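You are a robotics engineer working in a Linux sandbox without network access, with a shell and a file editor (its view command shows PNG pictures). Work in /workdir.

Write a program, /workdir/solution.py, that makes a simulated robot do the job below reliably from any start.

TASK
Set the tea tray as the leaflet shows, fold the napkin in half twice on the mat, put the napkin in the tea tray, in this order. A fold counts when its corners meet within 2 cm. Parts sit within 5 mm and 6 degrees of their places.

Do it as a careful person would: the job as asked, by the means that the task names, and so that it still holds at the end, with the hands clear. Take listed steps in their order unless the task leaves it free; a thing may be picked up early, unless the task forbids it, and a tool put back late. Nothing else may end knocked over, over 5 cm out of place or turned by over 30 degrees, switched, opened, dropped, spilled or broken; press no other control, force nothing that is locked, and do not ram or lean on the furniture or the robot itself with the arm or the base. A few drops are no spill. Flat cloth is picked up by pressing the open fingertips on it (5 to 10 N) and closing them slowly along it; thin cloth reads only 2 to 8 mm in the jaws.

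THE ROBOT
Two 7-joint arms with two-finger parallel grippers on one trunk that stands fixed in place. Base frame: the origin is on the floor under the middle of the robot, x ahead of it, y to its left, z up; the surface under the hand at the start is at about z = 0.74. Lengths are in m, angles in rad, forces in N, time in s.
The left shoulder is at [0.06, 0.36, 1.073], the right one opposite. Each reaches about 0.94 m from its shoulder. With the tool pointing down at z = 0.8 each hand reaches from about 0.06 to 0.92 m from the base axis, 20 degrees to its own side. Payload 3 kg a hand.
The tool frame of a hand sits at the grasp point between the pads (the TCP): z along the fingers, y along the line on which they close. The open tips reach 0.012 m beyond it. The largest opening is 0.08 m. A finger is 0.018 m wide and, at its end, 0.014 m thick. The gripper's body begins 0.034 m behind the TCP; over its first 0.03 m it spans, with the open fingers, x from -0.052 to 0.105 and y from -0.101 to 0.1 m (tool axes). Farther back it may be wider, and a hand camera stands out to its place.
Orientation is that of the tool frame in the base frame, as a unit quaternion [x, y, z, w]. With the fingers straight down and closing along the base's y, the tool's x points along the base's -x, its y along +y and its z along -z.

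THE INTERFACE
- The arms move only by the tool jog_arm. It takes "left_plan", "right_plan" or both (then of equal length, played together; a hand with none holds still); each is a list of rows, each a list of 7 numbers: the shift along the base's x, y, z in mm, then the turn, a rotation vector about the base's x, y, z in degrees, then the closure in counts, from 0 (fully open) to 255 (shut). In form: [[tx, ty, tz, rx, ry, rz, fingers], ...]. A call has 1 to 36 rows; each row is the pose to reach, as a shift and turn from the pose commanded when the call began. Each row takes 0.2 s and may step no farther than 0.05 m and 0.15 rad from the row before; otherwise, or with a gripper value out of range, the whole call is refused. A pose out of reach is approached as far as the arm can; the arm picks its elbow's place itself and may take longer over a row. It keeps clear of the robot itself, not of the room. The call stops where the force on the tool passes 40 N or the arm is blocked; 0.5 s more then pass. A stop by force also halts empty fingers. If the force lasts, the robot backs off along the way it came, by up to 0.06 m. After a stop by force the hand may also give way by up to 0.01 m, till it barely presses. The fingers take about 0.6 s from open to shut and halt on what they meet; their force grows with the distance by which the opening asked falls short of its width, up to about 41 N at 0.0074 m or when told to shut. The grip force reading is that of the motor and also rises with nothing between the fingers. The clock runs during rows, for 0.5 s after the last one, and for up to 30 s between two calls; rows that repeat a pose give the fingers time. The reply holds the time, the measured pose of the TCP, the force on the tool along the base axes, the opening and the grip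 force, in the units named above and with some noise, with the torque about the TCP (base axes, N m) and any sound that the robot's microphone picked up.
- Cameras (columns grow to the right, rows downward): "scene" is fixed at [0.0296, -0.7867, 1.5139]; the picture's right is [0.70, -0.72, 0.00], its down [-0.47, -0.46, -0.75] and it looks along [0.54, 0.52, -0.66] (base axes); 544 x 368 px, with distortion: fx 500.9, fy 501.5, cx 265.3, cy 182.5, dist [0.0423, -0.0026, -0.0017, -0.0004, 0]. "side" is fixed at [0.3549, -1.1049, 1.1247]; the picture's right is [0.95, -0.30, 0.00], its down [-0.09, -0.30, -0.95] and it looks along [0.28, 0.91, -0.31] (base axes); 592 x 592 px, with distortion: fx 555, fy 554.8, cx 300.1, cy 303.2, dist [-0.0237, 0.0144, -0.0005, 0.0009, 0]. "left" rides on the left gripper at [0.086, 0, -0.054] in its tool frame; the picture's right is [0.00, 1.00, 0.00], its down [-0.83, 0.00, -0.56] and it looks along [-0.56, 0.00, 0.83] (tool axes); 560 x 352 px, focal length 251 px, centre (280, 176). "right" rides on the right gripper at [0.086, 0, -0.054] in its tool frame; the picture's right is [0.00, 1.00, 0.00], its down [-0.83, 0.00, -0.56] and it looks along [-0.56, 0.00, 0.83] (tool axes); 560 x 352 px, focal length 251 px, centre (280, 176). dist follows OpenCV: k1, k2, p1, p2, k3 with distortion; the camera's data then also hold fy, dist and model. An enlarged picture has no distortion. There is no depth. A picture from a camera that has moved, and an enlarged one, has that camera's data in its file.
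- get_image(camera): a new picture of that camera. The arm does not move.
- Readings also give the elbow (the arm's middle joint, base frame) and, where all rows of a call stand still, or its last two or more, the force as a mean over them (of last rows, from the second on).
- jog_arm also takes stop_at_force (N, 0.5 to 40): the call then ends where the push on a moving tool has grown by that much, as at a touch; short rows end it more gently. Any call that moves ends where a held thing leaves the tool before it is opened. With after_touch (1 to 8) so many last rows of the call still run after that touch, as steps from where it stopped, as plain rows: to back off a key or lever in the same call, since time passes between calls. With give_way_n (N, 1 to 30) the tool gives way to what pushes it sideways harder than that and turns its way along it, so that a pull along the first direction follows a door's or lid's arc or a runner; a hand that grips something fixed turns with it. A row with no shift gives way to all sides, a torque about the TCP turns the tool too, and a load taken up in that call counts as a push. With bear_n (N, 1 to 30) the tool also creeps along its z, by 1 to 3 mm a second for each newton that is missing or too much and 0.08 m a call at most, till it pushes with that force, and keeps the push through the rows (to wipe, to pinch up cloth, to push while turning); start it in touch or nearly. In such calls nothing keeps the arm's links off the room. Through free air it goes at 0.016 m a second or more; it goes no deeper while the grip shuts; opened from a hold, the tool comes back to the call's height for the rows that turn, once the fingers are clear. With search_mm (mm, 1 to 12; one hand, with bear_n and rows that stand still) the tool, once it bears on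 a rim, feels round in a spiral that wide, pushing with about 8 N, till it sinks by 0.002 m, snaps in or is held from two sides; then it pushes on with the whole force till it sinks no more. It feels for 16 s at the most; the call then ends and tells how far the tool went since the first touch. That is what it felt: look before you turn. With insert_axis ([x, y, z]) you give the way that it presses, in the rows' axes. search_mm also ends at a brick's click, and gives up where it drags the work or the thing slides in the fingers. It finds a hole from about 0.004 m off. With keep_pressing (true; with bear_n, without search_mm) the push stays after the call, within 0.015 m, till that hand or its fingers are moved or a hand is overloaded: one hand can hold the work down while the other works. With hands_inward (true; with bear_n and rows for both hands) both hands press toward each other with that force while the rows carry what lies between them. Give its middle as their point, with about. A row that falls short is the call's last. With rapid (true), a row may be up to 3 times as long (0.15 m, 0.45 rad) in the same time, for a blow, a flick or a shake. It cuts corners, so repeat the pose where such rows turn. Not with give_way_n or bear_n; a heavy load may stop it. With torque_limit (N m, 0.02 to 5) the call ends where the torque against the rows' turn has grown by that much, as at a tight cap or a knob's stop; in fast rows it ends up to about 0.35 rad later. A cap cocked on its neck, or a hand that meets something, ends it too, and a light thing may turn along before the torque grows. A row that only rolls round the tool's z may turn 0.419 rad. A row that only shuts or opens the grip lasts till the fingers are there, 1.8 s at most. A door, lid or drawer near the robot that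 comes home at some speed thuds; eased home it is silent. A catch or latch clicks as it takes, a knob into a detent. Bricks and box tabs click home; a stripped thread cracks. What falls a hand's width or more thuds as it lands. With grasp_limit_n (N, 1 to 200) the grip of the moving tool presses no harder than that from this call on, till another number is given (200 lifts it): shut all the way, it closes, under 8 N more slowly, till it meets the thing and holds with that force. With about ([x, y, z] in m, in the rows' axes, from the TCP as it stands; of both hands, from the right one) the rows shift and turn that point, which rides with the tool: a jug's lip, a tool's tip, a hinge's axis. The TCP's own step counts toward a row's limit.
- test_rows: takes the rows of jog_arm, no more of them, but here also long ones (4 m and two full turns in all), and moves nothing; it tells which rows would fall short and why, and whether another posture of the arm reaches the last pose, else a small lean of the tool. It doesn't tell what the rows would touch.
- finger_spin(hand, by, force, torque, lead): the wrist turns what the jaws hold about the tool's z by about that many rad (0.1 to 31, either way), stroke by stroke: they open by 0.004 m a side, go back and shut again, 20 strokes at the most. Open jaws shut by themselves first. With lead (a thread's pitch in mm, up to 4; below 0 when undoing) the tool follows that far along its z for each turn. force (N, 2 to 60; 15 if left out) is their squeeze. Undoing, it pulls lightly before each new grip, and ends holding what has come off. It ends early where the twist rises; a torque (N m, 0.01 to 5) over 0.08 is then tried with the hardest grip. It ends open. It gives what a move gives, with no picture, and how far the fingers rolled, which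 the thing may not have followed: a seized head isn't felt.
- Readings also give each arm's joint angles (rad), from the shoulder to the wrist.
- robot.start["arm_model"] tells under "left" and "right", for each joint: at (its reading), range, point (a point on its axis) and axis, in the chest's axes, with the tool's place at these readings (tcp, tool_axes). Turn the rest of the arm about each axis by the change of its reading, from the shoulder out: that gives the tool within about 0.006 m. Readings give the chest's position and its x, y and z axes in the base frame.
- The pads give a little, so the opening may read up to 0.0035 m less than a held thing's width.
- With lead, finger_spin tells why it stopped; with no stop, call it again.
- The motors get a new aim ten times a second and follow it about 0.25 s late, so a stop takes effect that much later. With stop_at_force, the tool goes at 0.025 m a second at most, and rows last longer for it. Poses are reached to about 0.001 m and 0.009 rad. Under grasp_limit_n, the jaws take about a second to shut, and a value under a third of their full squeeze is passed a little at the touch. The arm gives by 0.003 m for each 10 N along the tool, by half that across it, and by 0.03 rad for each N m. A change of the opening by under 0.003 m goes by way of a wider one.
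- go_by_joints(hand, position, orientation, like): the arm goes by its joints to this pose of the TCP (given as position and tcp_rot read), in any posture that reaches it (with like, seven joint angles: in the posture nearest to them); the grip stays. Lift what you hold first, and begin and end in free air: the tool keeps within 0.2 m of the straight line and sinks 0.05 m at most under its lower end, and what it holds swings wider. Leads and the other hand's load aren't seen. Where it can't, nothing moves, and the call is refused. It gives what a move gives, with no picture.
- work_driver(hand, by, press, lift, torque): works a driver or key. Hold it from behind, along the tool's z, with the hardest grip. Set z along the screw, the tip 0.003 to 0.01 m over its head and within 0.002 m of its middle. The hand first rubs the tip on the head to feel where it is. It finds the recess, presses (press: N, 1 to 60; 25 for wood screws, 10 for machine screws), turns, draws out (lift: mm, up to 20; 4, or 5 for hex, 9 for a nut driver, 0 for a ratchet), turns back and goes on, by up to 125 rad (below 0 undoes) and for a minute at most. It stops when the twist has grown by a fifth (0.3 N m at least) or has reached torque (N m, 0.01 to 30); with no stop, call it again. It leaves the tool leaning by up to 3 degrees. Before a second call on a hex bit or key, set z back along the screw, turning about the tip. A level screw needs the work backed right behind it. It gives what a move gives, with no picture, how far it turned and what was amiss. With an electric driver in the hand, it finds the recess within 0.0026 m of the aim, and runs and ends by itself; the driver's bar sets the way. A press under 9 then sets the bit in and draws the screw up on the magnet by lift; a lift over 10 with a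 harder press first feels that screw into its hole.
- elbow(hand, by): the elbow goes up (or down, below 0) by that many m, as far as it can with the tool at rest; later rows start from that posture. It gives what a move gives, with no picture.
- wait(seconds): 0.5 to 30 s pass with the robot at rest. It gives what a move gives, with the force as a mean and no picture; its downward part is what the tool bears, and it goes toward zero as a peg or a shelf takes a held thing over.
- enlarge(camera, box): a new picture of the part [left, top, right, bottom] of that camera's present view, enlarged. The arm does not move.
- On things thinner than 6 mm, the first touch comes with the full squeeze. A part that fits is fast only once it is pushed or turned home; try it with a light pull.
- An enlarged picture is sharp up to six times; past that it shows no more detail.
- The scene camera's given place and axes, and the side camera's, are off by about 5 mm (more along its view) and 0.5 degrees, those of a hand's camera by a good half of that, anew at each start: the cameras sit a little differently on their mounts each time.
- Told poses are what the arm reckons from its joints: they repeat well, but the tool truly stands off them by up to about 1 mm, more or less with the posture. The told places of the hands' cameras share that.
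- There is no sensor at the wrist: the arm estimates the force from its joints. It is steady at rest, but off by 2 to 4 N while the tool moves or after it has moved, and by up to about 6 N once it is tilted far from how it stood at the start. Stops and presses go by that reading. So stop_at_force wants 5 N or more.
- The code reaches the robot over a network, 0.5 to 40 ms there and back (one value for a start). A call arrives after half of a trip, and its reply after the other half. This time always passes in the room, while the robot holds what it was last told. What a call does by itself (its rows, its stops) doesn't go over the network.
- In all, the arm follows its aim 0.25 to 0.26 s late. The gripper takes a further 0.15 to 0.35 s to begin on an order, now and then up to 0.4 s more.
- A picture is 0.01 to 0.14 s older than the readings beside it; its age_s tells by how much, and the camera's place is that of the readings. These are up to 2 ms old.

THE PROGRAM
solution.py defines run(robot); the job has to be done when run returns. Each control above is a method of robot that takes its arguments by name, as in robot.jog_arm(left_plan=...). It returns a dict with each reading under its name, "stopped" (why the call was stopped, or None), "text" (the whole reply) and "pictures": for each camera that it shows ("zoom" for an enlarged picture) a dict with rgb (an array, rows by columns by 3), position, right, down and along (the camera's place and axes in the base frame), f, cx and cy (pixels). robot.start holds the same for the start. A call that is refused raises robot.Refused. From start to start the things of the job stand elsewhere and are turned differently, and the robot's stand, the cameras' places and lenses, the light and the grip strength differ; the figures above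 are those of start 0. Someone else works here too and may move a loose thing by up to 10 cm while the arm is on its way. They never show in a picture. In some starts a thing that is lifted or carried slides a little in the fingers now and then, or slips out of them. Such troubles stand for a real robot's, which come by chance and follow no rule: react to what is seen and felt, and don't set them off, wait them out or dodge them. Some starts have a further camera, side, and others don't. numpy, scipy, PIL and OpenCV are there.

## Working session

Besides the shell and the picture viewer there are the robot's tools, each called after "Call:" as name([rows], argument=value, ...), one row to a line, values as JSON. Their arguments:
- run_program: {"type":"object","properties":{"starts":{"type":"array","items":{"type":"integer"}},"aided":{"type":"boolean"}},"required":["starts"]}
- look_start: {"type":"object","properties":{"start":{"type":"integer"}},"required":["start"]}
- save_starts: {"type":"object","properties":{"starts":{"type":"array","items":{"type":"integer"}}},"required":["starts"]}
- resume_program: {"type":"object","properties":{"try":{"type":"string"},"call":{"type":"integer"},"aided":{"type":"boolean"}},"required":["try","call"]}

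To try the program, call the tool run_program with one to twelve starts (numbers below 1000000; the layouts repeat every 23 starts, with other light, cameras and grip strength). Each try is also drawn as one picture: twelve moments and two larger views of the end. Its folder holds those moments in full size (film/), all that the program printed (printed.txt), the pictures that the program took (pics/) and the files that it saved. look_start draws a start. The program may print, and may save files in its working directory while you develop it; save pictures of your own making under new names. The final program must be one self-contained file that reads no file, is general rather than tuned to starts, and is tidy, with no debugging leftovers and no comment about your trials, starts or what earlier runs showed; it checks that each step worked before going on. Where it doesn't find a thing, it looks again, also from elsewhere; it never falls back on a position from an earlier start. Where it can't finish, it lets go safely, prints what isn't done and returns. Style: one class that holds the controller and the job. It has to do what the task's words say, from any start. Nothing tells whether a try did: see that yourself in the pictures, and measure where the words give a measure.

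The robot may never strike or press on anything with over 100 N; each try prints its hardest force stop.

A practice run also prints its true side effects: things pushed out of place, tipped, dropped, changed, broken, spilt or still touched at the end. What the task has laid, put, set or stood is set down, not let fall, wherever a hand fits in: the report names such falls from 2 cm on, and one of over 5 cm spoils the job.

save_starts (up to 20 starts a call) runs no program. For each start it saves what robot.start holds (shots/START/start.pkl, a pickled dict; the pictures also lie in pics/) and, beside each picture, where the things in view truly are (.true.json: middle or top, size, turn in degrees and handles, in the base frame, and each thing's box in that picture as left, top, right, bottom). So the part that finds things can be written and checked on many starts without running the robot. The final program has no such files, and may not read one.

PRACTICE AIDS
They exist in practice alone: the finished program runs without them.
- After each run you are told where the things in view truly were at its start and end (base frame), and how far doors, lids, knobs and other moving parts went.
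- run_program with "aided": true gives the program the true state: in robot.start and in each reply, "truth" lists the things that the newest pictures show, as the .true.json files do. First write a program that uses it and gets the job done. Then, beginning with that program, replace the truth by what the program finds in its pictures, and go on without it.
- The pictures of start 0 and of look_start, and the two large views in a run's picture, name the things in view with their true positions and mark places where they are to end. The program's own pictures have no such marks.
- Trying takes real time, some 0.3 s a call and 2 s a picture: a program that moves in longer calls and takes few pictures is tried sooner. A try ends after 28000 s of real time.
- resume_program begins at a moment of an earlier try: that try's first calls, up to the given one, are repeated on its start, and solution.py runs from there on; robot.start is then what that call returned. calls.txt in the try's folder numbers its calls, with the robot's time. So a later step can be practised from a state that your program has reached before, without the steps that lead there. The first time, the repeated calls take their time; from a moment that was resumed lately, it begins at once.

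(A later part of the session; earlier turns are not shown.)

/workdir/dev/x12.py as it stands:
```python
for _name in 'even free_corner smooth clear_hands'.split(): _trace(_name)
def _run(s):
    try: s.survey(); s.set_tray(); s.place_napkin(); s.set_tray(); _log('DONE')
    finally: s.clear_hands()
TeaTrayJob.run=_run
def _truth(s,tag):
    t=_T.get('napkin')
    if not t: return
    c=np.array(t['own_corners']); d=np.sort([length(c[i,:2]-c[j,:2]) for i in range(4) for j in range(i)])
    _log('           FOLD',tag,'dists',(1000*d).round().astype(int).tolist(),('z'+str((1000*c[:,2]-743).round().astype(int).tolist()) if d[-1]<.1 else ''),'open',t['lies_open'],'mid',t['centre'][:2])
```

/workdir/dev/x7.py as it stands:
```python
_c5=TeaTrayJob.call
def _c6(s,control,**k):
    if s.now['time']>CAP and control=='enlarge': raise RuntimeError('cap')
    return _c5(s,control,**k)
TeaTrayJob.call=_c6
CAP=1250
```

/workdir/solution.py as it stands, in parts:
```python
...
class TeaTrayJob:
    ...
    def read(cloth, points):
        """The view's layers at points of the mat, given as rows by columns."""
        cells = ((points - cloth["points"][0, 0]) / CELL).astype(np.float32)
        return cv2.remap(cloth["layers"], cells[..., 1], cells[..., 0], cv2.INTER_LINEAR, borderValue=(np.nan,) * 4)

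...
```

Call:
run_program(starts=[46,47,48,49,50,52,54,55,56,58,63,65], aided=true)

```text
start 46: the program crashed; ended at 0 s after 0 calls; force stops 0; side effects: none; picture: runs/099_start46/film.png
truly, at the start (base frame, m): tea tray middle [0.597, -0.429, 0.751], turned 28.0 degrees; tea caddy middle [0.768, 0.355, 0.776], turned -107.0 degrees; sugar tin middle [0.587, 0.372, 0.767], turned 173.0 degrees; milk powder tin middle [0.488, 0.379, 0.765], turned 177.0 degrees; enamel cup middle [0.672, 0.409, 0.771], turned 69.0 degrees; napkin middle [0.58, 0.03, 0.762], its own corners [[0.534, 0.124, 0.744], [0.552, 0.016, 0.744], [0.627, 0.014, 0.773], [0.614, 0.112, 0.747]], 24% lying open; mat top [0.57, 0.045, 0.743], turned -90.0 degrees; tea tray top [0.564, -0.446, 0.746], turned 28.0 degrees; tea tray leaflet middle [0.925, -0.056, 0.873], turned -87.0 degrees
truly, at the end (base frame, m): tea tray middle [0.597, -0.429, 0.751], turned 28.0 degrees; tea caddy middle [0.768, 0.355, 0.776], turned -107.0 degrees; sugar tin middle [0.587, 0.372, 0.767], turned 173.0 degrees; milk powder tin middle [0.488, 0.379, 0.765], turned 177.0 degrees; enamel cup middle [0.672, 0.409, 0.771], turned 69.0 degrees; napkin middle [0.58, 0.03, 0.762], its own corners [[0.534, 0.124, 0.744], [0.552, 0.016, 0.744], [0.627, 0.014, 0.773], [0.614, 0.112, 0.747]], 24% lying open; mat top [0.57, 0.045, 0.743], turned -90.0 degrees; tea tray top [0.564, -0.446, 0.746], turned 28.0 degrees; tea tray leaflet middle [0.925, -0.056, 0.873], turned -87.0 degrees
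Traceback (most recent call last):
  File "solution.py", line 2041, in <module>
    for _name in 'even free_corner smooth clear_hands'.split(): _trace(_name)
                                                                ~~~~~~^^^^^^^
  File "solution.py", line 1960, in _trace
    f=getattr(TeaTrayJob,name)
AttributeError: type object 'TeaTrayJob' has no attribute 'free_corner'. Did you mean: 'fit_corner'?

start 47: the program crashed; ended at 0 s after 0 calls; force stops 0; side effects: none; picture: runs/099_start47/film.png
truly, at the start (base frame, m): tea tray middle [0.684, 0.454, 0.751], turned -78.0 degrees; tea caddy middle [0.867, -0.374, 0.776], turned -127.0 degrees; sugar tin middle [0.777, -0.448, 0.767], turned 17.0 degrees; milk powder tin middle [0.691, -0.345, 0.765], turned 46.0 degrees; enamel cup middle [0.564, -0.432, 0.771], turned 130.0 degrees; napkin middle [0.728, -0.033, 0.761], its own corners [[0.774, -0.114, 0.745], [0.736, -0.011, 0.744], [0.603, 0.085, 0.745], [0.727, -0.104, 0.744]], 29% lying open; mat top [0.73, -0.045, 0.743], turned 90.0 degrees; tea tray top [0.676, 0.492, 0.746], turned -78.0 degrees; tea tray leaflet middle [0.378, 0.017, 0.873], turned 91.0 degrees
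truly, at the end (base frame, m): tea tray middle [0.684, 0.454, 0.751], turned -78.0 degrees; tea caddy middle [0.867, -0.374, 0.776], turned -127.0 degrees; sugar tin middle [0.777, -0.448, 0.767], turned 17.0 degrees; milk powder tin middle [0.691, -0.345, 0.765], turned 46.0 degrees; enamel cup middle [0.564, -0.432, 0.771], turned 130.0 degrees; napkin middle [0.728, -0.033, 0.761], its own corners [[0.774, -0.114, 0.745], [0.736, -0.011, 0.744], [0.603, 0.085, 0.745], [0.727, -0.104, 0.744]], 29% lying open; mat top [0.73, -0.045, 0.743], turned 90.0 degrees; tea tray top [0.676, 0.492, 0.746], turned -78.0 degrees; tea tray leaflet middle [0.378, 0.017, 0.873], turned 91.0 degrees
Traceback (most recent call last):
  File "solution.py", line 2041, in <module>
    for _name in 'even free_corner smooth clear_hands'.split(): _trace(_name)
                                                                ~~~~~~^^^^^^^
  File "solution.py", line 1960, in _trace
    f=getattr(TeaTrayJob,name)
AttributeError: type object 'TeaTrayJob' has no attribute 'free_corner'. Did you mean: 'fit_corner'?

start 48: the program crashed; ended at 0 s after 0 calls; force stops 0; side effects: none; picture: runs/099_start48/film.png
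truly, at the start (base frame, m): tea tray middle [0.731, 0.408, 0.751], turned -26.0 degrees; tea caddy middle [0.552, -0.465, 0.776], turned 92.0 degrees; sugar tin middle [0.766, -0.436, 0.767], turned 144.0 degrees; milk powder tin middle [0.892, -0.476, 0.765], turned 69.0 degrees; enamel cup middle [0.676, -0.463, 0.771], turned -82.0 degrees; napkin middle [0.714, -0.052, 0.762], its own corners [[0.793, -0.143, 0.744], [0.757, -0.035, 0.744], [0.72, 0.043, 0.749], [0.647, -0.117, 0.744]], 28% lying open; mat top [0.73, -0.095, 0.743], turned 90.0 degrees; tea tray top [0.697, 0.425, 0.746], turned -26.0 degrees; tea tray leaflet middle [0.416, -0.031, 0.873], turned 91.0 degrees
truly, at the end (base frame, m): tea tray middle [0.731, 0.408, 0.751], turned -26.0 degrees; tea caddy middle [0.552, -0.465, 0.776], turned 92.0 degrees; sugar tin middle [0.766, -0.436, 0.767], turned 144.0 degrees; milk powder tin middle [0.892, -0.476, 0.765], turned 69.0 degrees; enamel cup middle [0.676, -0.463, 0.771], turned -82.0 degrees; napkin middle [0.714, -0.052, 0.762], its own corners [[0.793, -0.143, 0.744], [0.757, -0.035, 0.744], [0.72, 0.043, 0.749], [0.647, -0.117, 0.744]], 28% lying open; mat top [0.73, -0.095, 0.743], turned 90.0 degrees; tea tray top [0.697, 0.425, 0.746], turned -26.0 degrees; tea tray leaflet middle [0.416, -0.031, 0.873], turned 91.0 degrees
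Traceback (most recent call last):
  File "solution.py", line 2041, in <module>
    for _name in 'even free_corner smooth clear_hands'.split(): _trace(_name)
                                                                ~~~~~~^^^^^^^
  File "solution.py", line 1960, in _trace
    f=getattr(TeaTrayJob,name)
AttributeError: type object 'TeaTrayJob' has no attribute 'free_corner'. Did you mean: 'fit_corner'?

start 49: the program crashed; ended at 0 s after 0 calls; force stops 0; side effects: none; picture: runs/099_start49/film.png
truly, at the start (base frame, m): tea tray middle [0.44, -0.398, 0.751], turned 165.0 degrees; tea caddy middle [0.376, 0.415, 0.776], turned 141.0 degrees; sugar tin middle [0.282, 0.432, 0.767], turned -170.0 degrees; milk powder tin middle [0.479, 0.425, 0.765], turned -119.0 degrees; enamel cup middle [0.625, 0.362, 0.771], turned 33.0 degrees; napkin middle [0.421, 0.071, 0.76], its own corners [[0.376, 0.168, 0.772], [0.395, 0.063, 0.744], [0.468, 0.043, 0.774], [0.491, 0.142, 0.744]], 24% lying open; mat top [0.42, 0.095, 0.743], turned -90.0 degrees; tea tray top [0.477, -0.408, 0.746], turned 165.0 degrees; tea tray leaflet middle [0.74, 0.064, 0.873], turned -95.0 degrees
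truly, at the end (base frame, m): tea tray middle [0.44, -0.398, 0.751], turned 165.0 degrees; tea caddy middle [0.376, 0.415, 0.776], turned 141.0 degrees; sugar tin middle [0.282, 0.432, 0.767], turned -170.0 degrees; milk powder tin middle [0.479, 0.425, 0.765], turned -119.0 degrees; enamel cup middle [0.625, 0.362, 0.771], turned 33.0 degrees; napkin middle [0.421, 0.071, 0.76], its own corners [[0.376, 0.168, 0.772], [0.395, 0.063, 0.744], [0.468, 0.043, 0.774], [0.491, 0.142, 0.744]], 24% lying open; mat top [0.42, 0.095, 0.743], turned -90.0 degrees; tea tray top [0.477, -0.408, 0.746], turned 165.0 degrees; tea tray leaflet middle [0.74, 0.064, 0.873], turned -95.0 degrees
Traceback (most recent call last):
  File "solution.py", line 2041, in <module>
    for _name in 'even free_corner smooth clear_hands'.split(): _trace(_name)
                                                                ~~~~~~^^^^^^^
  File "solution.py", line 1960, in _trace
    f=getattr(TeaTrayJob,name)
AttributeError: type object 'TeaTrayJob' has no attribute 'free_corner'. Did you mean: 'fit_corner'?

start 50: the program crashed; ended at 0 s after 0 calls; force stops 0; side effects: none; picture: runs/099_start50/film.png
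truly, at the start (base frame, m): tea tray middle [0.698, 0.378, 0.751], turned 105.0 degrees; tea caddy middle [0.536, -0.421, 0.776], turned 146.0 degrees; sugar tin middle [0.739, -0.474, 0.767], turned 135.0 degrees; milk powder tin middle [0.846, -0.482, 0.765], turned -22.0 degrees; enamel cup middle [0.644, -0.411, 0.771], turned -82.0 degrees; napkin middle [0.751, -0.073, 0.761], its own corners [[0.847, -0.113, 0.752], [0.792, -0.038, 0.744], [0.681, 0.076, 0.744], [0.717, -0.169, 0.744]], 31% lying open; mat top [0.73, -0.095, 0.743], turned 90.0 degrees; tea tray top [0.708, 0.341, 0.746], turned 105.0 degrees; tea tray leaflet middle [0.385, 0.062, 0.873], turned 93.0 degrees
truly, at the end (base frame, m): tea tray middle [0.698, 0.378, 0.751], turned 105.0 degrees; tea caddy middle [0.536, -0.421, 0.776], turned 146.0 degrees; sugar tin middle [0.739, -0.474, 0.767], turned 135.0 degrees; milk powder tin middle [0.846, -0.482, 0.765], turned -22.0 degrees; enamel cup middle [0.644, -0.411, 0.771], turned -82.0 degrees; napkin middle [0.751, -0.073, 0.761], its own corners [[0.847, -0.113, 0.752], [0.792, -0.038, 0.744], [0.681, 0.076, 0.744], [0.717, -0.169, 0.744]], 31% lying open; mat top [0.73, -0.095, 0.743], turned 90.0 degrees; tea tray top [0.708, 0.341, 0.746], turned 105.0 degrees; tea tray leaflet middle [0.385, 0.062, 0.873], turned 93.0 degrees
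Traceback (most recent call last):
  File "solution.py", line 2041, in <module>
    for _name in 'even free_corner smooth clear_hands'.split(): _trace(_name)
                                                                ~~~~~~^^^^^^^
  File "solution.py", line 1960, in _trace
    f=getattr(TeaTrayJob,name)
AttributeError: type object 'TeaTrayJob' has no attribute 'free_corner'. Did you mean: 'fit_corner'?

start 52: the program crashed; ended at 0 s after 0 calls; force stops 0; side effects: none; picture: runs/099_start52/film.png
truly, at the start (base frame, m): tea tray middle [0.549, -0.343, 0.751], turned 167.0 degrees; tea caddy middle [0.825, 0.315, 0.776], turned -155.0 degrees; sugar tin middle [0.588, 0.524, 0.767], turned 85.0 degrees; milk powder tin middle [0.702, 0.391, 0.765], turned -50.0 degrees; enamel cup middle [0.485, 0.487, 0.771], turned 0.0 degrees; napkin middle [0.524, 0.078, 0.761], its own corners [[0.434, 0.126, 0.744], [0.495, 0.048, 0.743], [0.635, -0.031, 0.744], [0.529, 0.152, 0.744]], 30% lying open; mat top [0.52, 0.095, 0.743], turned -90.0 degrees; tea tray top [0.586, -0.351, 0.746], turned 167.0 degrees; tea tray leaflet middle [0.858, -0.032, 0.873], turned -93.0 degrees
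truly, at the end (base frame, m): tea tray middle [0.549, -0.343, 0.751], turned 167.0 degrees; tea caddy middle [0.825, 0.315, 0.776], turned -155.0 degrees; sugar tin middle [0.588, 0.524, 0.767], turned 85.0 degrees; milk powder tin middle [0.702, 0.391, 0.765], turned -50.0 degrees; enamel cup middle [0.485, 0.487, 0.771], turned 0.0 degrees; napkin middle [0.524, 0.078, 0.761], its own corners [[0.434, 0.126, 0.744], [0.495, 0.048, 0.743], [0.635, -0.031, 0.744], [0.529, 0.152, 0.744]], 30% lying open; mat top [0.52, 0.095, 0.743], turned -90.0 degrees; tea tray top [0.586, -0.351, 0.746], turned 167.0 degrees; tea tray leaflet middle [0.858, -0.032, 0.873], turned -93.0 degrees
Traceback (most recent call last):
  File "solution.py", line 2041, in <module>
    for _name in 'even free_corner smooth clear_hands'.split(): _trace(_name)
                                                                ~~~~~~^^^^^^^
  File "solution.py", line 1960, in _trace
    f=getattr(TeaTrayJob,name)
AttributeError: type object 'TeaTrayJob' has no attribute 'free_corner'. Did you mean: 'fit_corner'?

start 54: the program crashed; ended at 0 s after 0 calls; force stops 0; side effects: none; picture: runs/099_start54/film.png
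truly, at the start (base frame, m): tea tray middle [0.728, 0.393, 0.751], turned -45.0 degrees; tea caddy middle [0.607, -0.414, 0.776], turned -32.0 degrees; sugar tin middle [0.874, -0.491, 0.767], turned 142.0 degrees; milk powder tin middle [0.726, -0.421, 0.765], turned -179.0 degrees; enamel cup middle [0.675, -0.512, 0.771], turned -76.0 degrees; napkin middle [0.714, -0.093, 0.761], its own corners [[0.746, -0.165, 0.747], [0.746, -0.072, 0.744], [0.695, -0.044, 0.787], [0.662, -0.191, 0.744]], 28% lying open; mat top [0.73, -0.095, 0.743], turned 90.0 degrees; tea tray top [0.701, 0.42, 0.746], turned -45.0 degrees; tea tray leaflet middle [0.388, 0.068, 0.873], turned 92.0 degrees
truly, at the end (base frame, m): tea tray middle [0.728, 0.393, 0.751], turned -45.0 degrees; tea caddy middle [0.607, -0.414, 0.776], turned -32.0 degrees; sugar tin middle [0.874, -0.491, 0.767], turned 142.0 degrees; milk powder tin middle [0.726, -0.421, 0.765], turned -179.0 degrees; enamel cup middle [0.675, -0.512, 0.771], turned -76.0 degrees; napkin middle [0.714, -0.093, 0.761], its own corners [[0.746, -0.165, 0.747], [0.746, -0.072, 0.744], [0.695, -0.044, 0.787], [0.662, -0.191, 0.744]], 28% lying open; mat top [0.73, -0.095, 0.743], turned 90.0 degrees; tea tray top [0.701, 0.42, 0.746], turned -45.0 degrees; tea tray leaflet middle [0.388, 0.068, 0.873], turned 92.0 degrees
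Traceback (most recent call last):
  File "solution.py", line 2041, in <module>
    for _name in 'even free_corner smooth clear_hands'.split(): _trace(_name)
                                                                ~~~~~~^^^^^^^
  File "solution.py", line 1960, in _trace
    f=getattr(TeaTrayJob,name)
AttributeError: type object 'TeaTrayJob' has no attribute 'free_corner'. Did you mean: 'fit_corner'?

start 55: the program crashed; ended at 0 s after 0 calls; force stops 0; side effects: none; picture: runs/099_start55/film.png
truly, at the start (base frame, m): tea tray middle [0.512, -0.371, 0.751], turned -162.0 degrees; tea caddy middle [0.826, 0.295, 0.776], turned -46.0 degrees; sugar tin middle [0.432, 0.463, 0.767], turned 3.0 degrees; milk powder tin middle [0.66, 0.414, 0.765], turned -51.0 degrees; enamel cup middle [0.539, 0.498, 0.771], turned 101.0 degrees; napkin middle [0.502, 0.113, 0.76], its own corners [[0.448, 0.207, 0.744], [0.479, 0.094, 0.744], [0.543, -0.033, 0.744], [0.547, 0.193, 0.744]], 31% lying open; mat top [0.52, 0.095, 0.743], turned -90.0 degrees; tea tray top [0.548, -0.36, 0.746], turned -162.0 degrees; tea tray leaflet middle [0.849, -0.033, 0.873], turned -99.0 degrees
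truly, at the end (base frame, m): tea tray middle [0.512, -0.371, 0.751], turned -162.0 degrees; tea caddy middle [0.826, 0.295, 0.776], turned -46.0 degrees; sugar tin middle [0.432, 0.463, 0.767], turned 3.0 degrees; milk powder tin middle [0.66, 0.414, 0.765], turned -51.0 degrees; enamel cup middle [0.539, 0.498, 0.771], turned 101.0 degrees; napkin middle [0.502, 0.113, 0.76], its own corners [[0.448, 0.207, 0.744], [0.479, 0.094, 0.744], [0.543, -0.033, 0.744], [0.547, 0.193, 0.744]], 31% lying open; mat top [0.52, 0.095, 0.743], turned -90.0 degrees; tea tray top [0.548, -0.36, 0.746], turned -162.0 degrees; tea tray leaflet middle [0.849, -0.033, 0.873], turned -99.0 degrees
Traceback (most recent call last):
  File "solution.py", line 2041, in <module>
    for _name in 'even free_corner smooth clear_hands'.split(): _trace(_name)
                                                                ~~~~~~^^^^^^^
  File "solution.py", line 1960, in _trace
    f=getattr(TeaTrayJob,name)
AttributeError: type object 'TeaTrayJob' has no attribute 'free_corner'. Did you mean: 'fit_corner'?

start 56: the program crashed; ended at 0 s after 0 calls; force stops 0; side effects: none; picture: runs/099_start56/film.png
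truly, at the start (base frame, m): tea tray middle [0.681, -0.397, 0.751], turned -83.0 degrees; tea caddy middle [0.859, 0.368, 0.776], turned 49.0 degrees; sugar tin middle [0.7, 0.322, 0.767], turned 26.0 degrees; milk powder tin middle [0.553, 0.414, 0.765], turned 97.0 degrees; enamel cup middle [0.709, 0.435, 0.771], turned 96.0 degrees; napkin middle [0.694, 0.019, 0.763], its own corners [[0.615, 0.078, 0.753], [0.672, -0.025, 0.744], [0.82, -0.076, 0.745], [0.682, 0.105, 0.745]], 29% lying open; mat top [0.67, 0.045, 0.743], turned -90.0 degrees; tea tray top [0.676, -0.36, 0.746], turned -83.0 degrees
truly, at the end (base frame, m): tea tray middle [0.681, -0.397, 0.751], turned -83.0 degrees; tea caddy middle [0.859, 0.368, 0.776], turned 49.0 degrees; sugar tin middle [0.7, 0.322, 0.767], turned 26.0 degrees; milk powder tin middle [0.553, 0.414, 0.765], turned 97.0 degrees; enamel cup middle [0.709, 0.435, 0.771], turned 96.0 degrees; napkin middle [0.694, 0.019, 0.763], its own corners [[0.615, 0.078, 0.753], [0.672, -0.025, 0.744], [0.82, -0.076, 0.745], [0.682, 0.105, 0.745]], 29% lying open; mat top [0.67, 0.045, 0.743], turned -90.0 degrees; tea tray top [0.676, -0.36, 0.746], turned -83.0 degrees
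Traceback (most recent call last):
  File "solution.py", line 2041, in <module>
    for _name in 'even free_corner smooth clear_hands'.split(): _trace(_name)
                                                                ~~~~~~^^^^^^^
  File "solution.py", line 1960, in _trace
    f=getattr(TeaTrayJob,name)
AttributeError: type object 'TeaTrayJob' has no attribute 'free_corner'. Did you mean: 'fit_corner'?

start 58: the program crashed; ended at 0 s after 0 calls; force stops 0; side effects: none; picture: runs/099_start58/film.png
truly, at the start (base frame, m): tea tray middle [0.538, -0.429, 0.751], turned 173.0 degrees; tea caddy middle [0.767, 0.291, 0.776], turned -11.0 degrees; sugar tin middle [0.332, 0.351, 0.767], turned 143.0 degrees; milk powder tin middle [0.381, 0.45, 0.765], turned 150.0 degrees; enamel cup middle [0.498, 0.413, 0.771], turned -53.0 degrees; napkin middle [0.47, -0.009, 0.762], its own corners [[0.446, 0.087, 0.744], [0.443, -0.019, 0.744], [0.497, -0.168, 0.744], [0.514, 0.058, 0.744]], 28% lying open; mat top [0.47, 0.045, 0.743], turned -90.0 degrees; tea tray top [0.576, -0.434, 0.746], turned 173.0 degrees; tea tray leaflet middle [0.805, -0.039, 0.873], turned -92.0 degrees
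truly, at the end (base frame, m): tea tray middle [0.538, -0.429, 0.751], turned 173.0 degrees; tea caddy middle [0.767, 0.291, 0.776], turned -11.0 degrees; sugar tin middle [0.332, 0.351, 0.767], turned 143.0 degrees; milk powder tin middle [0.381, 0.45, 0.765], turned 150.0 degrees; enamel cup middle [0.498, 0.413, 0.771], turned -53.0 degrees; napkin middle [0.47, -0.009, 0.762], its own corners [[0.446, 0.087, 0.744], [0.443, -0.019, 0.744], [0.497, -0.168, 0.744], [0.514, 0.058, 0.744]], 28% lying open; mat top [0.47, 0.045, 0.743], turned -90.0 degrees; tea tray top [0.576, -0.434, 0.746], turned 173.0 degrees; tea tray leaflet middle [0.805, -0.039, 0.873], turned -92.0 degrees
Traceback (most recent call last):
  File "solution.py", line 2041, in <module>
    for _name in 'even free_corner smooth clear_hands'.split(): _trace(_name)
                                                                ~~~~~~^^^^^^^
  File "solution.py", line 1960, in _trace
    f=getattr(TeaTrayJob,name)
AttributeError: type object 'TeaTrayJob' has no attribute 'free_corner'. Did you mean: 'fit_corner'?

start 63: the program crashed; ended at 0 s after 0 calls; force stops 0; side effects: none; picture: runs/099_start63/film.png
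truly, at the start (base frame, m): tea tray middle [0.704, 0.314, 0.751], turned -9.0 degrees; tea caddy middle [0.463, -0.37, 0.776], turned 135.0 degrees; sugar tin middle [0.743, -0.542, 0.767], turned -50.0 degrees; milk powder tin middle [0.592, -0.551, 0.765], turned -152.0 degrees; enamel cup middle [0.798, -0.448, 0.771], turned -68.0 degrees; napkin middle [0.73, -0.151, 0.761], its own corners [[0.795, -0.236, 0.749], [0.753, -0.134, 0.744], [0.699, -0.1, 0.801], [0.698, -0.251, 0.744]], 28% lying open; mat top [0.73, -0.145, 0.743], turned 90.0 degrees; tea tray top [0.666, 0.32, 0.746], turned -9.0 degrees; tea tray leaflet middle [0.396, -0.072, 0.873], turned 83.0 degrees
truly, at the end (base frame, m): tea tray middle [0.704, 0.314, 0.751], turned -9.0 degrees; tea caddy middle [0.463, -0.37, 0.776], turned 135.0 degrees; sugar tin middle [0.743, -0.542, 0.767], turned -50.0 degrees; milk powder tin middle [0.592, -0.551, 0.765], turned -152.0 degrees; enamel cup middle [0.798, -0.448, 0.771], turned -68.0 degrees; napkin middle [0.73, -0.151, 0.761], its own corners [[0.795, -0.236, 0.749], [0.753, -0.134, 0.744], [0.699, -0.1, 0.801], [0.698, -0.251, 0.744]], 28% lying open; mat top [0.73, -0.145, 0.743], turned 90.0 degrees; tea tray top [0.666, 0.32, 0.746], turned -9.0 degrees; tea tray leaflet middle [0.396, -0.072, 0.873], turned 83.0 degrees
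Traceback (most recent call last):
  File "solution.py", line 2041, in <module>
    for _name in 'even free_corner smooth clear_hands'.split(): _trace(_name)
                                                                ~~~~~~^^^^^^^
  File "solution.py", line 1960, in _trace
    f=getattr(TeaTrayJob,name)
AttributeError: type object 'TeaTrayJob' has no attribute 'free_corner'. Did you mean: 'fit_corner'?

start 65: the program crashed; ended at 0 s after 0 calls; force stops 0; side effects: none; picture: runs/099_start65/film.png
truly, at the start (base frame, m): tea tray middle [0.695, 0.275, 0.751], turned -62.0 degrees; tea caddy middle [0.602, -0.6, 0.776], turned -168.0 degrees; sugar tin middle [0.632, -0.511, 0.767], turned -45.0 degrees; milk powder tin middle [0.77, -0.599, 0.765], turned -48.0 degrees; enamel cup middle [0.862, -0.587, 0.771], turned -15.0 degrees; napkin middle [0.73, -0.207, 0.76], its own corners [[0.764, -0.284, 0.745], [0.755, -0.18, 0.744], [0.682, -0.069, 0.744], [0.686, -0.287, 0.744]], 30% lying open; mat top [0.73, -0.195, 0.743], turned 90.0 degrees; tea tray top [0.678, 0.309, 0.746], turned -62.0 degrees; tea tray leaflet middle [0.373, -0.061, 0.873], turned 89.0 degrees
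truly, at the end (base frame, m): tea tray middle [0.695, 0.275, 0.751], turned -62.0 degrees; tea caddy middle [0.602, -0.6, 0.776], turned -168.0 degrees; sugar tin middle [0.632, -0.511, 0.767], turned -45.0 degrees; milk powder tin middle [0.77, -0.599, 0.765], turned -48.0 degrees; enamel cup middle [0.862, -0.587, 0.771], turned -15.0 degrees; napkin middle [0.73, -0.207, 0.76], its own corners [[0.764, -0.284, 0.745], [0.755, -0.18, 0.744], [0.682, -0.069, 0.744], [0.686, -0.287, 0.744]], 30% lying open; mat top [0.73, -0.195, 0.743], turned 90.0 degrees; tea tray top [0.678, 0.309, 0.746], turned -62.0 degrees; tea tray leaflet middle [0.373, -0.061, 0.873], turned 89.0 degrees
Traceback (most recent call last):
  File "solution.py", line 2041, in <module>
    for _name in 'even free_corner smooth clear_hands'.split(): _trace(_name)
                                                                ~~~~~~^^^^^^^
  File "solution.py", line 1960, in _trace
    f=getattr(TeaTrayJob,name)
AttributeError: type object 'TeaTrayJob' has no attribute 'free_corner'. Did you mean: 'fit_corner'?
```

```bash
cd /workdir; sed -i "s/'even free_corner smooth clear_hands'/'even reopen shed smooth clear_hands'/" dev/x12.py dev/x7.py; sed -i 's/python3 -c "import ast;ast.parse(open(.solution.py.).read())"/python3 -c "import runpy;runpy.run_path(\\"solution.py\\")"/' dev/build.sh; cat dev/build.sh; dev/build.sh dev/c1.py dev/x12.py dev/x7.py; grep -n 'CAP' solution.py; rm -rf runs/099_*
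```

```text
#!/bin/bash
cd /workdir; cat src/[0-8]*.py > dev/clean.py; cat dev/clean.py dev/tail.py "$@" > solution.py; python3 -c "import runpy;runpy.run_path(\"solution.py\")"; wc -l dev/clean.py
1945 dev/clean.py
2053:    if s.now['time']>CAP and control=='enlarge': raise RuntimeError('cap')
2056:CAP=1250
```

Call:
run_program(starts=[46,47,48,49,50,52,54,55,56,58,63,65], aided=true)

```text
start 46: the program ran to its end; ended at 1274 s after 575 calls; force stops 1, the hardest at 40 N; side effects: none; picture: runs/100_start46/film.png
truly, at the start (base frame, m): tea tray middle [0.597, -0.429, 0.751], turned 28.0 degrees; tea caddy middle [0.768, 0.355, 0.776], turned -107.0 degrees; sugar tin middle [0.587, 0.372, 0.767], turned 173.0 degrees; milk powder tin middle [0.488, 0.379, 0.765], turned 177.0 degrees; enamel cup middle [0.672, 0.409, 0.771], turned 69.0 degrees; napkin middle [0.58, 0.03, 0.762], its own corners [[0.534, 0.124, 0.744], [0.552, 0.016, 0.744], [0.627, 0.014, 0.773], [0.614, 0.112, 0.747]], 24% lying open; mat top [0.57, 0.045, 0.743], turned -90.0 degrees; tea tray top [0.564, -0.446, 0.746], turned 28.0 degrees; tea tray leaflet middle [0.925, -0.056, 0.873], turned -87.0 degrees
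truly, at the end (base frame, m): tea tray middle [0.597, -0.429, 0.751], turned 28.0 degrees; tea caddy middle [0.647, -0.291, 0.782], turned -109.0 degrees; sugar tin middle [0.676, -0.351, 0.773], turned 173.0 degrees; milk powder tin middle [0.706, -0.406, 0.771], turned -146.0 degrees; enamel cup middle [0.736, -0.466, 0.777], turned 107.0 degrees; napkin middle [0.649, -0.002, 0.75], its own corners [[0.758, 0.156, 0.743], [0.606, -0.07, 0.744], [0.618, -0.115, 0.744], [0.489, 0.054, 0.758]], 53% lying open; mat top [0.57, 0.045, 0.743], turned -90.0 degrees; tea tray top [0.564, -0.446, 0.746], turned 28.0 degrees
RuntimeError('cap')

start 47: the program ran to its end; ended at 379 s after 230 calls; force stops 0; side effects: none; picture: runs/100_start47/film.png
truly, at the start (base frame, m): tea tray middle [0.684, 0.454, 0.751], turned -78.0 degrees; tea caddy middle [0.867, -0.374, 0.776], turned -127.0 degrees; sugar tin middle [0.777, -0.448, 0.767], turned 17.0 degrees; milk powder tin middle [0.691, -0.345, 0.765], turned 46.0 degrees; enamel cup middle [0.564, -0.432, 0.771], turned 130.0 degrees; napkin middle [0.728, -0.033, 0.761], its own corners [[0.774, -0.114, 0.745], [0.736, -0.011, 0.744], [0.603, 0.085, 0.745], [0.727, -0.104, 0.744]], 29% lying open; mat top [0.73, -0.045, 0.743], turned 90.0 degrees; tea tray top [0.676, 0.492, 0.746], turned -78.0 degrees; tea tray leaflet middle [0.378, 0.017, 0.873], turned 91.0 degrees
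truly, at the end (base frame, m): tea tray middle [0.686, 0.456, 0.751], turned -79.0 degrees; tea caddy middle [0.805, 0.37, 0.782], turned -129.0 degrees; sugar tin middle [0.626, 0.129, 0.768], turned 10.0 degrees; milk powder tin middle [0.691, -0.345, 0.765], turned 46.0 degrees; enamel cup middle [0.564, -0.432, 0.771], turned 130.0 degrees; napkin middle [0.728, -0.033, 0.761], its own corners [[0.774, -0.114, 0.745], [0.736, -0.011, 0.744], [0.603, 0.085, 0.745], [0.727, -0.104, 0.744]], 29% lying open; mat top [0.73, -0.045, 0.743], turned 90.0 degrees; tea tray top [0.679, 0.493, 0.746], turned -79.0 degrees; tea tray leaflet middle [0.378, 0.017, 0.873], turned 91.0 degrees
RuntimeError('the sugar tin is not in its pocket')

start 48: the program ran to its end; ended at 210 s after 135 calls; force stops 0; side effects: none; picture: runs/100_start48/film.png
truly, at the start (base frame, m): tea tray middle [0.731, 0.408, 0.751], turned -26.0 degrees; tea caddy middle [0.552, -0.465, 0.776], turned 92.0 degrees; sugar tin middle [0.766, -0.436, 0.767], turned 144.0 degrees; milk powder tin middle [0.892, -0.476, 0.765], turned 69.0 degrees; enamel cup middle [0.676, -0.463, 0.771], turned -82.0 degrees; napkin middle [0.714, -0.052, 0.762], its own corners [[0.793, -0.143, 0.744], [0.757, -0.035, 0.744], [0.72, 0.043, 0.749], [0.647, -0.117, 0.744]], 28% lying open; mat top [0.73, -0.095, 0.743], turned 90.0 degrees; tea tray top [0.697, 0.425, 0.746], turned -26.0 degrees; tea tray leaflet middle [0.416, -0.031, 0.873], turned 91.0 degrees
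truly, at the end (base frame, m): tea tray middle [0.731, 0.408, 0.751], turned -26.0 degrees; tea caddy middle [0.652, 0.09, 0.77], turned 127.0 degrees; sugar tin middle [0.766, -0.436, 0.767], turned 144.0 degrees; milk powder tin middle [0.892, -0.476, 0.765], turned 69.0 degrees; enamel cup middle [0.676, -0.463, 0.771], turned -82.0 degrees; napkin middle [0.714, -0.052, 0.762], its own corners [[0.793, -0.143, 0.744], [0.757, -0.035, 0.744], [0.721, 0.041, 0.748], [0.647, -0.117, 0.744]], 28% lying open; mat top [0.73, -0.095, 0.743], turned 90.0 degrees; tea tray top [0.697, 0.425, 0.746], turned -26.0 degrees; tea tray leaflet middle [0.416, -0.031, 0.873], turned 91.0 degrees
RuntimeError('the tea caddy is not in its pocket')

start 49: the program ran to its end; ended at 1258 s after 552 calls; force stops 6, the hardest at 45 N; side effects: none; picture: runs/100_start49/film.png
truly, at the start (base frame, m): tea tray middle [0.44, -0.398, 0.751], turned 165.0 degrees; tea caddy middle [0.376, 0.415, 0.776], turned 141.0 degrees; sugar tin middle [0.282, 0.432, 0.767], turned -170.0 degrees; milk powder tin middle [0.479, 0.425, 0.765], turned -119.0 degrees; enamel cup middle [0.625, 0.362, 0.771], turned 33.0 degrees; napkin middle [0.421, 0.071, 0.76], its own corners [[0.376, 0.168, 0.772], [0.395, 0.063, 0.744], [0.468, 0.043, 0.774], [0.491, 0.142, 0.744]], 24% lying open; mat top [0.42, 0.095, 0.743], turned -90.0 degrees; tea tray top [0.477, -0.408, 0.746], turned 165.0 degrees; tea tray leaflet middle [0.74, 0.064, 0.873], turned -95.0 degrees
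truly, at the end (base frame, m): tea tray middle [0.44, -0.398, 0.751], turned 165.0 degrees; tea caddy middle [0.311, -0.466, 0.782], turned 132.0 degrees; sugar tin middle [0.329, -0.402, 0.773], turned -124.0 degrees; milk powder tin middle [0.344, -0.34, 0.771], turned -120.0 degrees; enamel cup middle [0.361, -0.277, 0.777], turned 34.0 degrees; napkin middle [0.484, 0.203, 0.745], its own corners [[0.666, 0.312, 0.75], [0.375, 0.385, 0.741], [0.312, 0.128, 0.744], [0.573, 0.017, 0.745]], 83% lying open; mat top [0.42, 0.095, 0.743], turned -90.0 degrees; tea tray top [0.477, -0.408, 0.746], turned 165.0 degrees
RuntimeError('cap')

start 50: the program ran to its end; ended at 361 s after 244 calls; force stops 0; side effects: none; picture: runs/100_start50/film.png
truly, at the start (base frame, m): tea tray middle [0.698, 0.378, 0.751], turned 105.0 degrees; tea caddy middle [0.536, -0.421, 0.776], turned 146.0 degrees; sugar tin middle [0.739, -0.474, 0.767], turned 135.0 degrees; milk powder tin middle [0.846, -0.482, 0.765], turned -22.0 degrees; enamel cup middle [0.644, -0.411, 0.771], turned -82.0 degrees; napkin middle [0.751, -0.073, 0.761], its own corners [[0.847, -0.113, 0.752], [0.792, -0.038, 0.744], [0.681, 0.076, 0.744], [0.717, -0.169, 0.744]], 31% lying open; mat top [0.73, -0.095, 0.743], turned 90.0 degrees; tea tray top [0.708, 0.341, 0.746], turned 105.0 degrees; tea tray leaflet middle [0.385, 0.062, 0.873], turned 93.0 degrees
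truly, at the end (base frame, m): tea tray middle [0.702, 0.374, 0.751], turned 105.0 degrees; tea caddy middle [0.581, 0.452, 0.782], turned 145.0 degrees; sugar tin middle [0.644, 0.469, 0.773], turned 157.0 degrees; milk powder tin middle [0.594, 0.083, 0.766], turned -1.0 degrees; enamel cup middle [0.644, -0.411, 0.771], turned -82.0 degrees; napkin middle [0.751, -0.073, 0.761], its own corners [[0.847, -0.113, 0.752], [0.792, -0.038, 0.744], [0.681, 0.076, 0.744], [0.717, -0.169, 0.744]], 31% lying open; mat top [0.73, -0.095, 0.743], turned 90.0 degrees; tea tray top [0.711, 0.337, 0.746], turned 105.0 degrees; tea tray leaflet middle [0.385, 0.062, 0.873], turned 93.0 degrees
RuntimeError('the milk powder tin is not in its pocket')

start 52: the program ran to its end; ended at 838 s after 365 calls; force stops 0; side effects: none; picture: runs/100_start52/film.png
truly, at the start (base frame, m): tea tray middle [0.549, -0.343, 0.751], turned 167.0 degrees; tea caddy middle [0.825, 0.315, 0.776], turned -155.0 degrees; sugar tin middle [0.588, 0.524, 0.767], turned 85.0 degrees; milk powder tin middle [0.702, 0.391, 0.765], turned -50.0 degrees; enamel cup middle [0.485, 0.487, 0.771], turned 0.0 degrees; napkin middle [0.524, 0.078, 0.761], its own corners [[0.434, 0.126, 0.744], [0.495, 0.048, 0.743], [0.635, -0.031, 0.744], [0.529, 0.152, 0.744]], 30% lying open; mat top [0.52, 0.095, 0.743], turned -90.0 degrees; tea tray top [0.586, -0.351, 0.746], turned 167.0 degrees; tea tray leaflet middle [0.858, -0.032, 0.873], turned -93.0 degrees
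truly, at the end (base frame, m): tea tray middle [0.549, -0.343, 0.751], turned 167.0 degrees; tea caddy middle [0.423, -0.415, 0.782], turned -155.0 degrees; sugar tin middle [0.438, -0.351, 0.773], turned 84.0 degrees; milk powder tin middle [0.451, -0.289, 0.771], turned -50.0 degrees; enamel cup middle [0.464, -0.225, 0.777], turned -1.0 degrees; napkin middle [0.578, -0.373, 0.751], its own corners [[0.556, -0.265, 0.748], [0.559, -0.267, 0.747], [0.557, -0.269, 0.756], [0.559, -0.261, 0.75]], 25% lying open; mat top [0.52, 0.095, 0.743], turned -90.0 degrees; tea tray top [0.586, -0.351, 0.746], turned 167.0 degrees

start 54: the program ran to its end; ended at 1263 s after 582 calls; force stops 0; side effects: none; picture: runs/100_start54/film.png
truly, at the start (base frame, m): tea tray middle [0.728, 0.393, 0.751], turned -45.0 degrees; tea caddy middle [0.607, -0.414, 0.776], turned -32.0 degrees; sugar tin middle [0.874, -0.491, 0.767], turned 142.0 degrees; milk powder tin middle [0.726, -0.421, 0.765], turned -179.0 degrees; enamel cup middle [0.675, -0.512, 0.771], turned -76.0 degrees; napkin middle [0.714, -0.093, 0.761], its own corners [[0.746, -0.165, 0.747], [0.746, -0.072, 0.744], [0.695, -0.044, 0.787], [0.662, -0.191, 0.744]], 28% lying open; mat top [0.73, -0.095, 0.743], turned 90.0 degrees; tea tray top [0.701, 0.42, 0.746], turned -45.0 degrees; tea tray leaflet middle [0.388, 0.068, 0.873], turned 92.0 degrees
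truly, at the end (base frame, m): tea tray middle [0.728, 0.393, 0.751], turned -45.0 degrees; tea caddy middle [0.872, 0.389, 0.782], turned -32.0 degrees; sugar tin middle [0.827, 0.342, 0.773], turned 120.0 degrees; milk powder tin middle [0.781, 0.296, 0.771], turned -179.0 degrees; enamel cup middle [0.735, 0.248, 0.777], turned -78.0 degrees; napkin middle [0.691, -0.054, 0.744], its own corners [[0.85, 0.109, 0.744], [0.528, 0.116, 0.741], [0.527, -0.207, 0.743], [0.823, -0.191, 0.747]], 94% lying open; mat top [0.73, -0.095, 0.743], turned 90.0 degrees; tea tray top [0.701, 0.42, 0.746], turned -45.0 degrees; tea tray leaflet middle [0.367, 0.059, 0.873], turned 88.0 degrees
RuntimeError('cap')

start 55: the program ran to its end; ended at 1281 s after 634 calls; force stops 1, the hardest at 40 N; side effects: none; picture: runs/100_start55/film.png
truly, at the start (base frame, m): tea tray middle [0.512, -0.371, 0.751], turned -162.0 degrees; tea caddy middle [0.826, 0.295, 0.776], turned -46.0 degrees; sugar tin middle [0.432, 0.463, 0.767], turned 3.0 degrees; milk powder tin middle [0.66, 0.414, 0.765], turned -51.0 degrees; enamel cup middle [0.539, 0.498, 0.771], turned 101.0 degrees; napkin middle [0.502, 0.113, 0.76], its own corners [[0.448, 0.207, 0.744], [0.479, 0.094, 0.744], [0.543, -0.033, 0.744], [0.547, 0.193, 0.744]], 31% lying open; mat top [0.52, 0.095, 0.743], turned -90.0 degrees; tea tray top [0.548, -0.36, 0.746], turned -162.0 degrees; tea tray leaflet middle [0.849, -0.033, 0.873], turned -99.0 degrees
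truly, at the end (base frame, m): tea tray middle [0.512, -0.371, 0.751], turned -162.0 degrees; tea caddy middle [0.439, -0.499, 0.782], turned -49.0 degrees; sugar tin middle [0.422, -0.436, 0.773], turned 55.0 degrees; milk powder tin middle [0.402, -0.374, 0.771], turned -51.0 degrees; enamel cup middle [0.382, -0.312, 0.777], turned 130.0 degrees; napkin middle [0.496, 0.023, 0.749], its own corners [[0.553, -0.07, 0.754], [0.549, -0.057, 0.753], [0.578, -0.058, 0.748], [0.575, -0.059, 0.748]], 26% lying open; mat top [0.52, 0.095, 0.743], turned -90.0 degrees; tea tray top [0.548, -0.36, 0.746], turned -162.0 degrees
RuntimeError('cap')

start 56: the program ran to its end; ended at 1261 s after 521 calls; force stops 3, the hardest at 40 N; side effects: none; picture: runs/100_start56/film.png
truly, at the start (base frame, m): tea tray middle [0.681, -0.397, 0.751], turned -83.0 degrees; tea caddy middle [0.859, 0.368, 0.776], turned 49.0 degrees; sugar tin middle [0.7, 0.322, 0.767], turned 26.0 degrees; milk powder tin middle [0.553, 0.414, 0.765], turned 97.0 degrees; enamel cup middle [0.709, 0.435, 0.771], turned 96.0 degrees; napkin middle [0.694, 0.019, 0.763], its own corners [[0.615, 0.078, 0.753], [0.672, -0.025, 0.744], [0.82, -0.076, 0.745], [0.682, 0.105, 0.745]], 29% lying open; mat top [0.67, 0.045, 0.743], turned -90.0 degrees; tea tray top [0.676, -0.36, 0.746], turned -83.0 degrees
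truly, at the end (base frame, m): tea tray middle [0.681, -0.397, 0.751], turned -83.0 degrees; tea caddy middle [0.792, -0.493, 0.782], turned 50.0 degrees; sugar tin middle [0.728, -0.499, 0.773], turned 123.0 degrees; milk powder tin middle [0.662, -0.506, 0.771], turned 99.0 degrees; enamel cup middle [0.597, -0.515, 0.777], turned 104.0 degrees; napkin middle [0.604, -0.066, 0.743], its own corners [[0.413, 0.048, 0.717], [0.711, 0.119, 0.764], [0.804, -0.174, 0.744], [0.487, -0.271, 0.751]], 95% lying open; mat top [0.67, 0.045, 0.743], turned -90.0 degrees; tea tray top [0.676, -0.36, 0.746], turned -83.0 degrees
RuntimeError('cap')

start 58: the program ran to its end; ended at 1234 s after 570 calls; force stops 8, the hardest at 42 N; side effects: none; picture: runs/100_start58/film.png
truly, at the start (base frame, m): tea tray middle [0.538, -0.429, 0.751], turned 173.0 degrees; tea caddy middle [0.767, 0.291, 0.776], turned -11.0 degrees; sugar tin middle [0.332, 0.351, 0.767], turned 143.0 degrees; milk powder tin middle [0.381, 0.45, 0.765], turned 150.0 degrees; enamel cup middle [0.498, 0.413, 0.771], turned -53.0 degrees; napkin middle [0.47, -0.009, 0.762], its own corners [[0.446, 0.087, 0.744], [0.443, -0.019, 0.744], [0.497, -0.168, 0.744], [0.514, 0.058, 0.744]], 28% lying open; mat top [0.47, 0.045, 0.743], turned -90.0 degrees; tea tray top [0.576, -0.434, 0.746], turned 173.0 degrees; tea tray leaflet middle [0.805, -0.039, 0.873], turned -92.0 degrees
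truly, at the end (base frame, m): tea tray middle [0.544, -0.447, 0.751], turned 173.0 degrees; tea caddy middle [0.424, -0.53, 0.782], turned -12.0 degrees; sugar tin middle [0.434, -0.466, 0.773], turned -157.0 degrees; milk powder tin middle [0.441, -0.402, 0.771], turned 147.0 degrees; enamel cup middle [0.45, -0.335, 0.777], turned 4.0 degrees; napkin middle [0.574, -0.428, 0.752], its own corners [[0.541, -0.322, 0.747], [0.559, -0.331, 0.756], [0.548, -0.326, 0.756], [0.547, -0.339, 0.753]], 24% lying open; mat top [0.47, 0.045, 0.743], turned -90.0 degrees; tea tray top [0.582, -0.452, 0.746], turned 173.0 degrees

start 63: the program ran to its end; ended at 1267 s after 605 calls; force stops 2, the hardest at 40 N; side effects: none; picture: runs/100_start63/film.png
truly, at the start (base frame, m): tea tray middle [0.704, 0.314, 0.751], turned -9.0 degrees; tea caddy middle [0.463, -0.37, 0.776], turned 135.0 degrees; sugar tin middle [0.743, -0.542, 0.767], turned -50.0 degrees; milk powder tin middle [0.592, -0.551, 0.765], turned -152.0 degrees; enamel cup middle [0.798, -0.448, 0.771], turned -68.0 degrees; napkin middle [0.73, -0.151, 0.761], its own corners [[0.795, -0.236, 0.749], [0.753, -0.134, 0.744], [0.699, -0.1, 0.801], [0.698, -0.251, 0.744]], 28% lying open; mat top [0.73, -0.145, 0.743], turned 90.0 degrees; tea tray top [0.666, 0.32, 0.746], turned -9.0 degrees; tea tray leaflet middle [0.396, -0.072, 0.873], turned 83.0 degrees
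truly, at the end (base frame, m): tea tray middle [0.704, 0.312, 0.751], turned -9.0 degrees; tea caddy middle [0.826, 0.392, 0.782], turned 136.0 degrees; sugar tin middle [0.815, 0.328, 0.773], turned -50.0 degrees; milk powder tin middle [0.801, 0.269, 0.775], turned -117.0 degrees; enamel cup middle [0.793, 0.202, 0.777], turned -111.0 degrees; napkin middle [0.703, -0.02, 0.746], its own corners [[0.533, 0.043, 0.749], [0.529, 0.04, 0.742], [0.775, -0.189, 0.749], [0.759, -0.183, 0.744]], 50% lying open; mat top [0.73, -0.145, 0.743], turned 90.0 degrees; tea tray top [0.666, 0.318, 0.746], turned -9.0 degrees; tea tray leaflet middle [0.388, -0.069, 0.873], turned 83.0 degrees
RuntimeError('cap')

start 65: the program ran to its end; ended at 1275 s after 584 calls; force stops 0; side effects: none; picture: runs/100_start65/film.png
truly, at the start (base frame, m): tea tray middle [0.695, 0.275, 0.751], turned -62.0 degrees; tea caddy middle [0.602, -0.6, 0.776], turned -168.0 degrees; sugar tin middle [0.632, -0.511, 0.767], turned -45.0 degrees; milk powder tin middle [0.77, -0.599, 0.765], turned -48.0 degrees; enamel cup middle [0.862, -0.587, 0.771], turned -15.0 degrees; napkin middle [0.73, -0.207, 0.76], its own corners [[0.764, -0.284, 0.745], [0.755, -0.18, 0.744], [0.682, -0.069, 0.744], [0.686, -0.287, 0.744]], 30% lying open; mat top [0.73, -0.195, 0.743], turned 90.0 degrees; tea tray top [0.678, 0.309, 0.746], turned -62.0 degrees; tea tray leaflet middle [0.373, -0.061, 0.873], turned 89.0 degrees
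truly, at the end (base frame, m): tea tray middle [0.694, 0.278, 0.751], turned -63.0 degrees; tea caddy middle [0.831, 0.226, 0.782], turned -169.0 degrees; sugar tin middle [0.772, 0.198, 0.773], turned -45.0 degrees; milk powder tin middle [0.714, 0.168, 0.771], turned -41.0 degrees; enamel cup middle [0.657, 0.138, 0.777], turned 28.0 degrees; napkin middle [0.683, -0.198, 0.749], its own corners [[0.829, -0.261, 0.744], [0.791, -0.027, 0.744], [0.512, -0.07, 0.741], [0.634, -0.334, 0.747]], 67% lying open; mat top [0.73, -0.195, 0.743], turned 90.0 degrees; tea tray top [0.677, 0.312, 0.746], turned -63.0 degrees; tea tray leaflet middle [0.361, -0.072, 0.873], turned 92.0 degrees
RuntimeError('cap')
```

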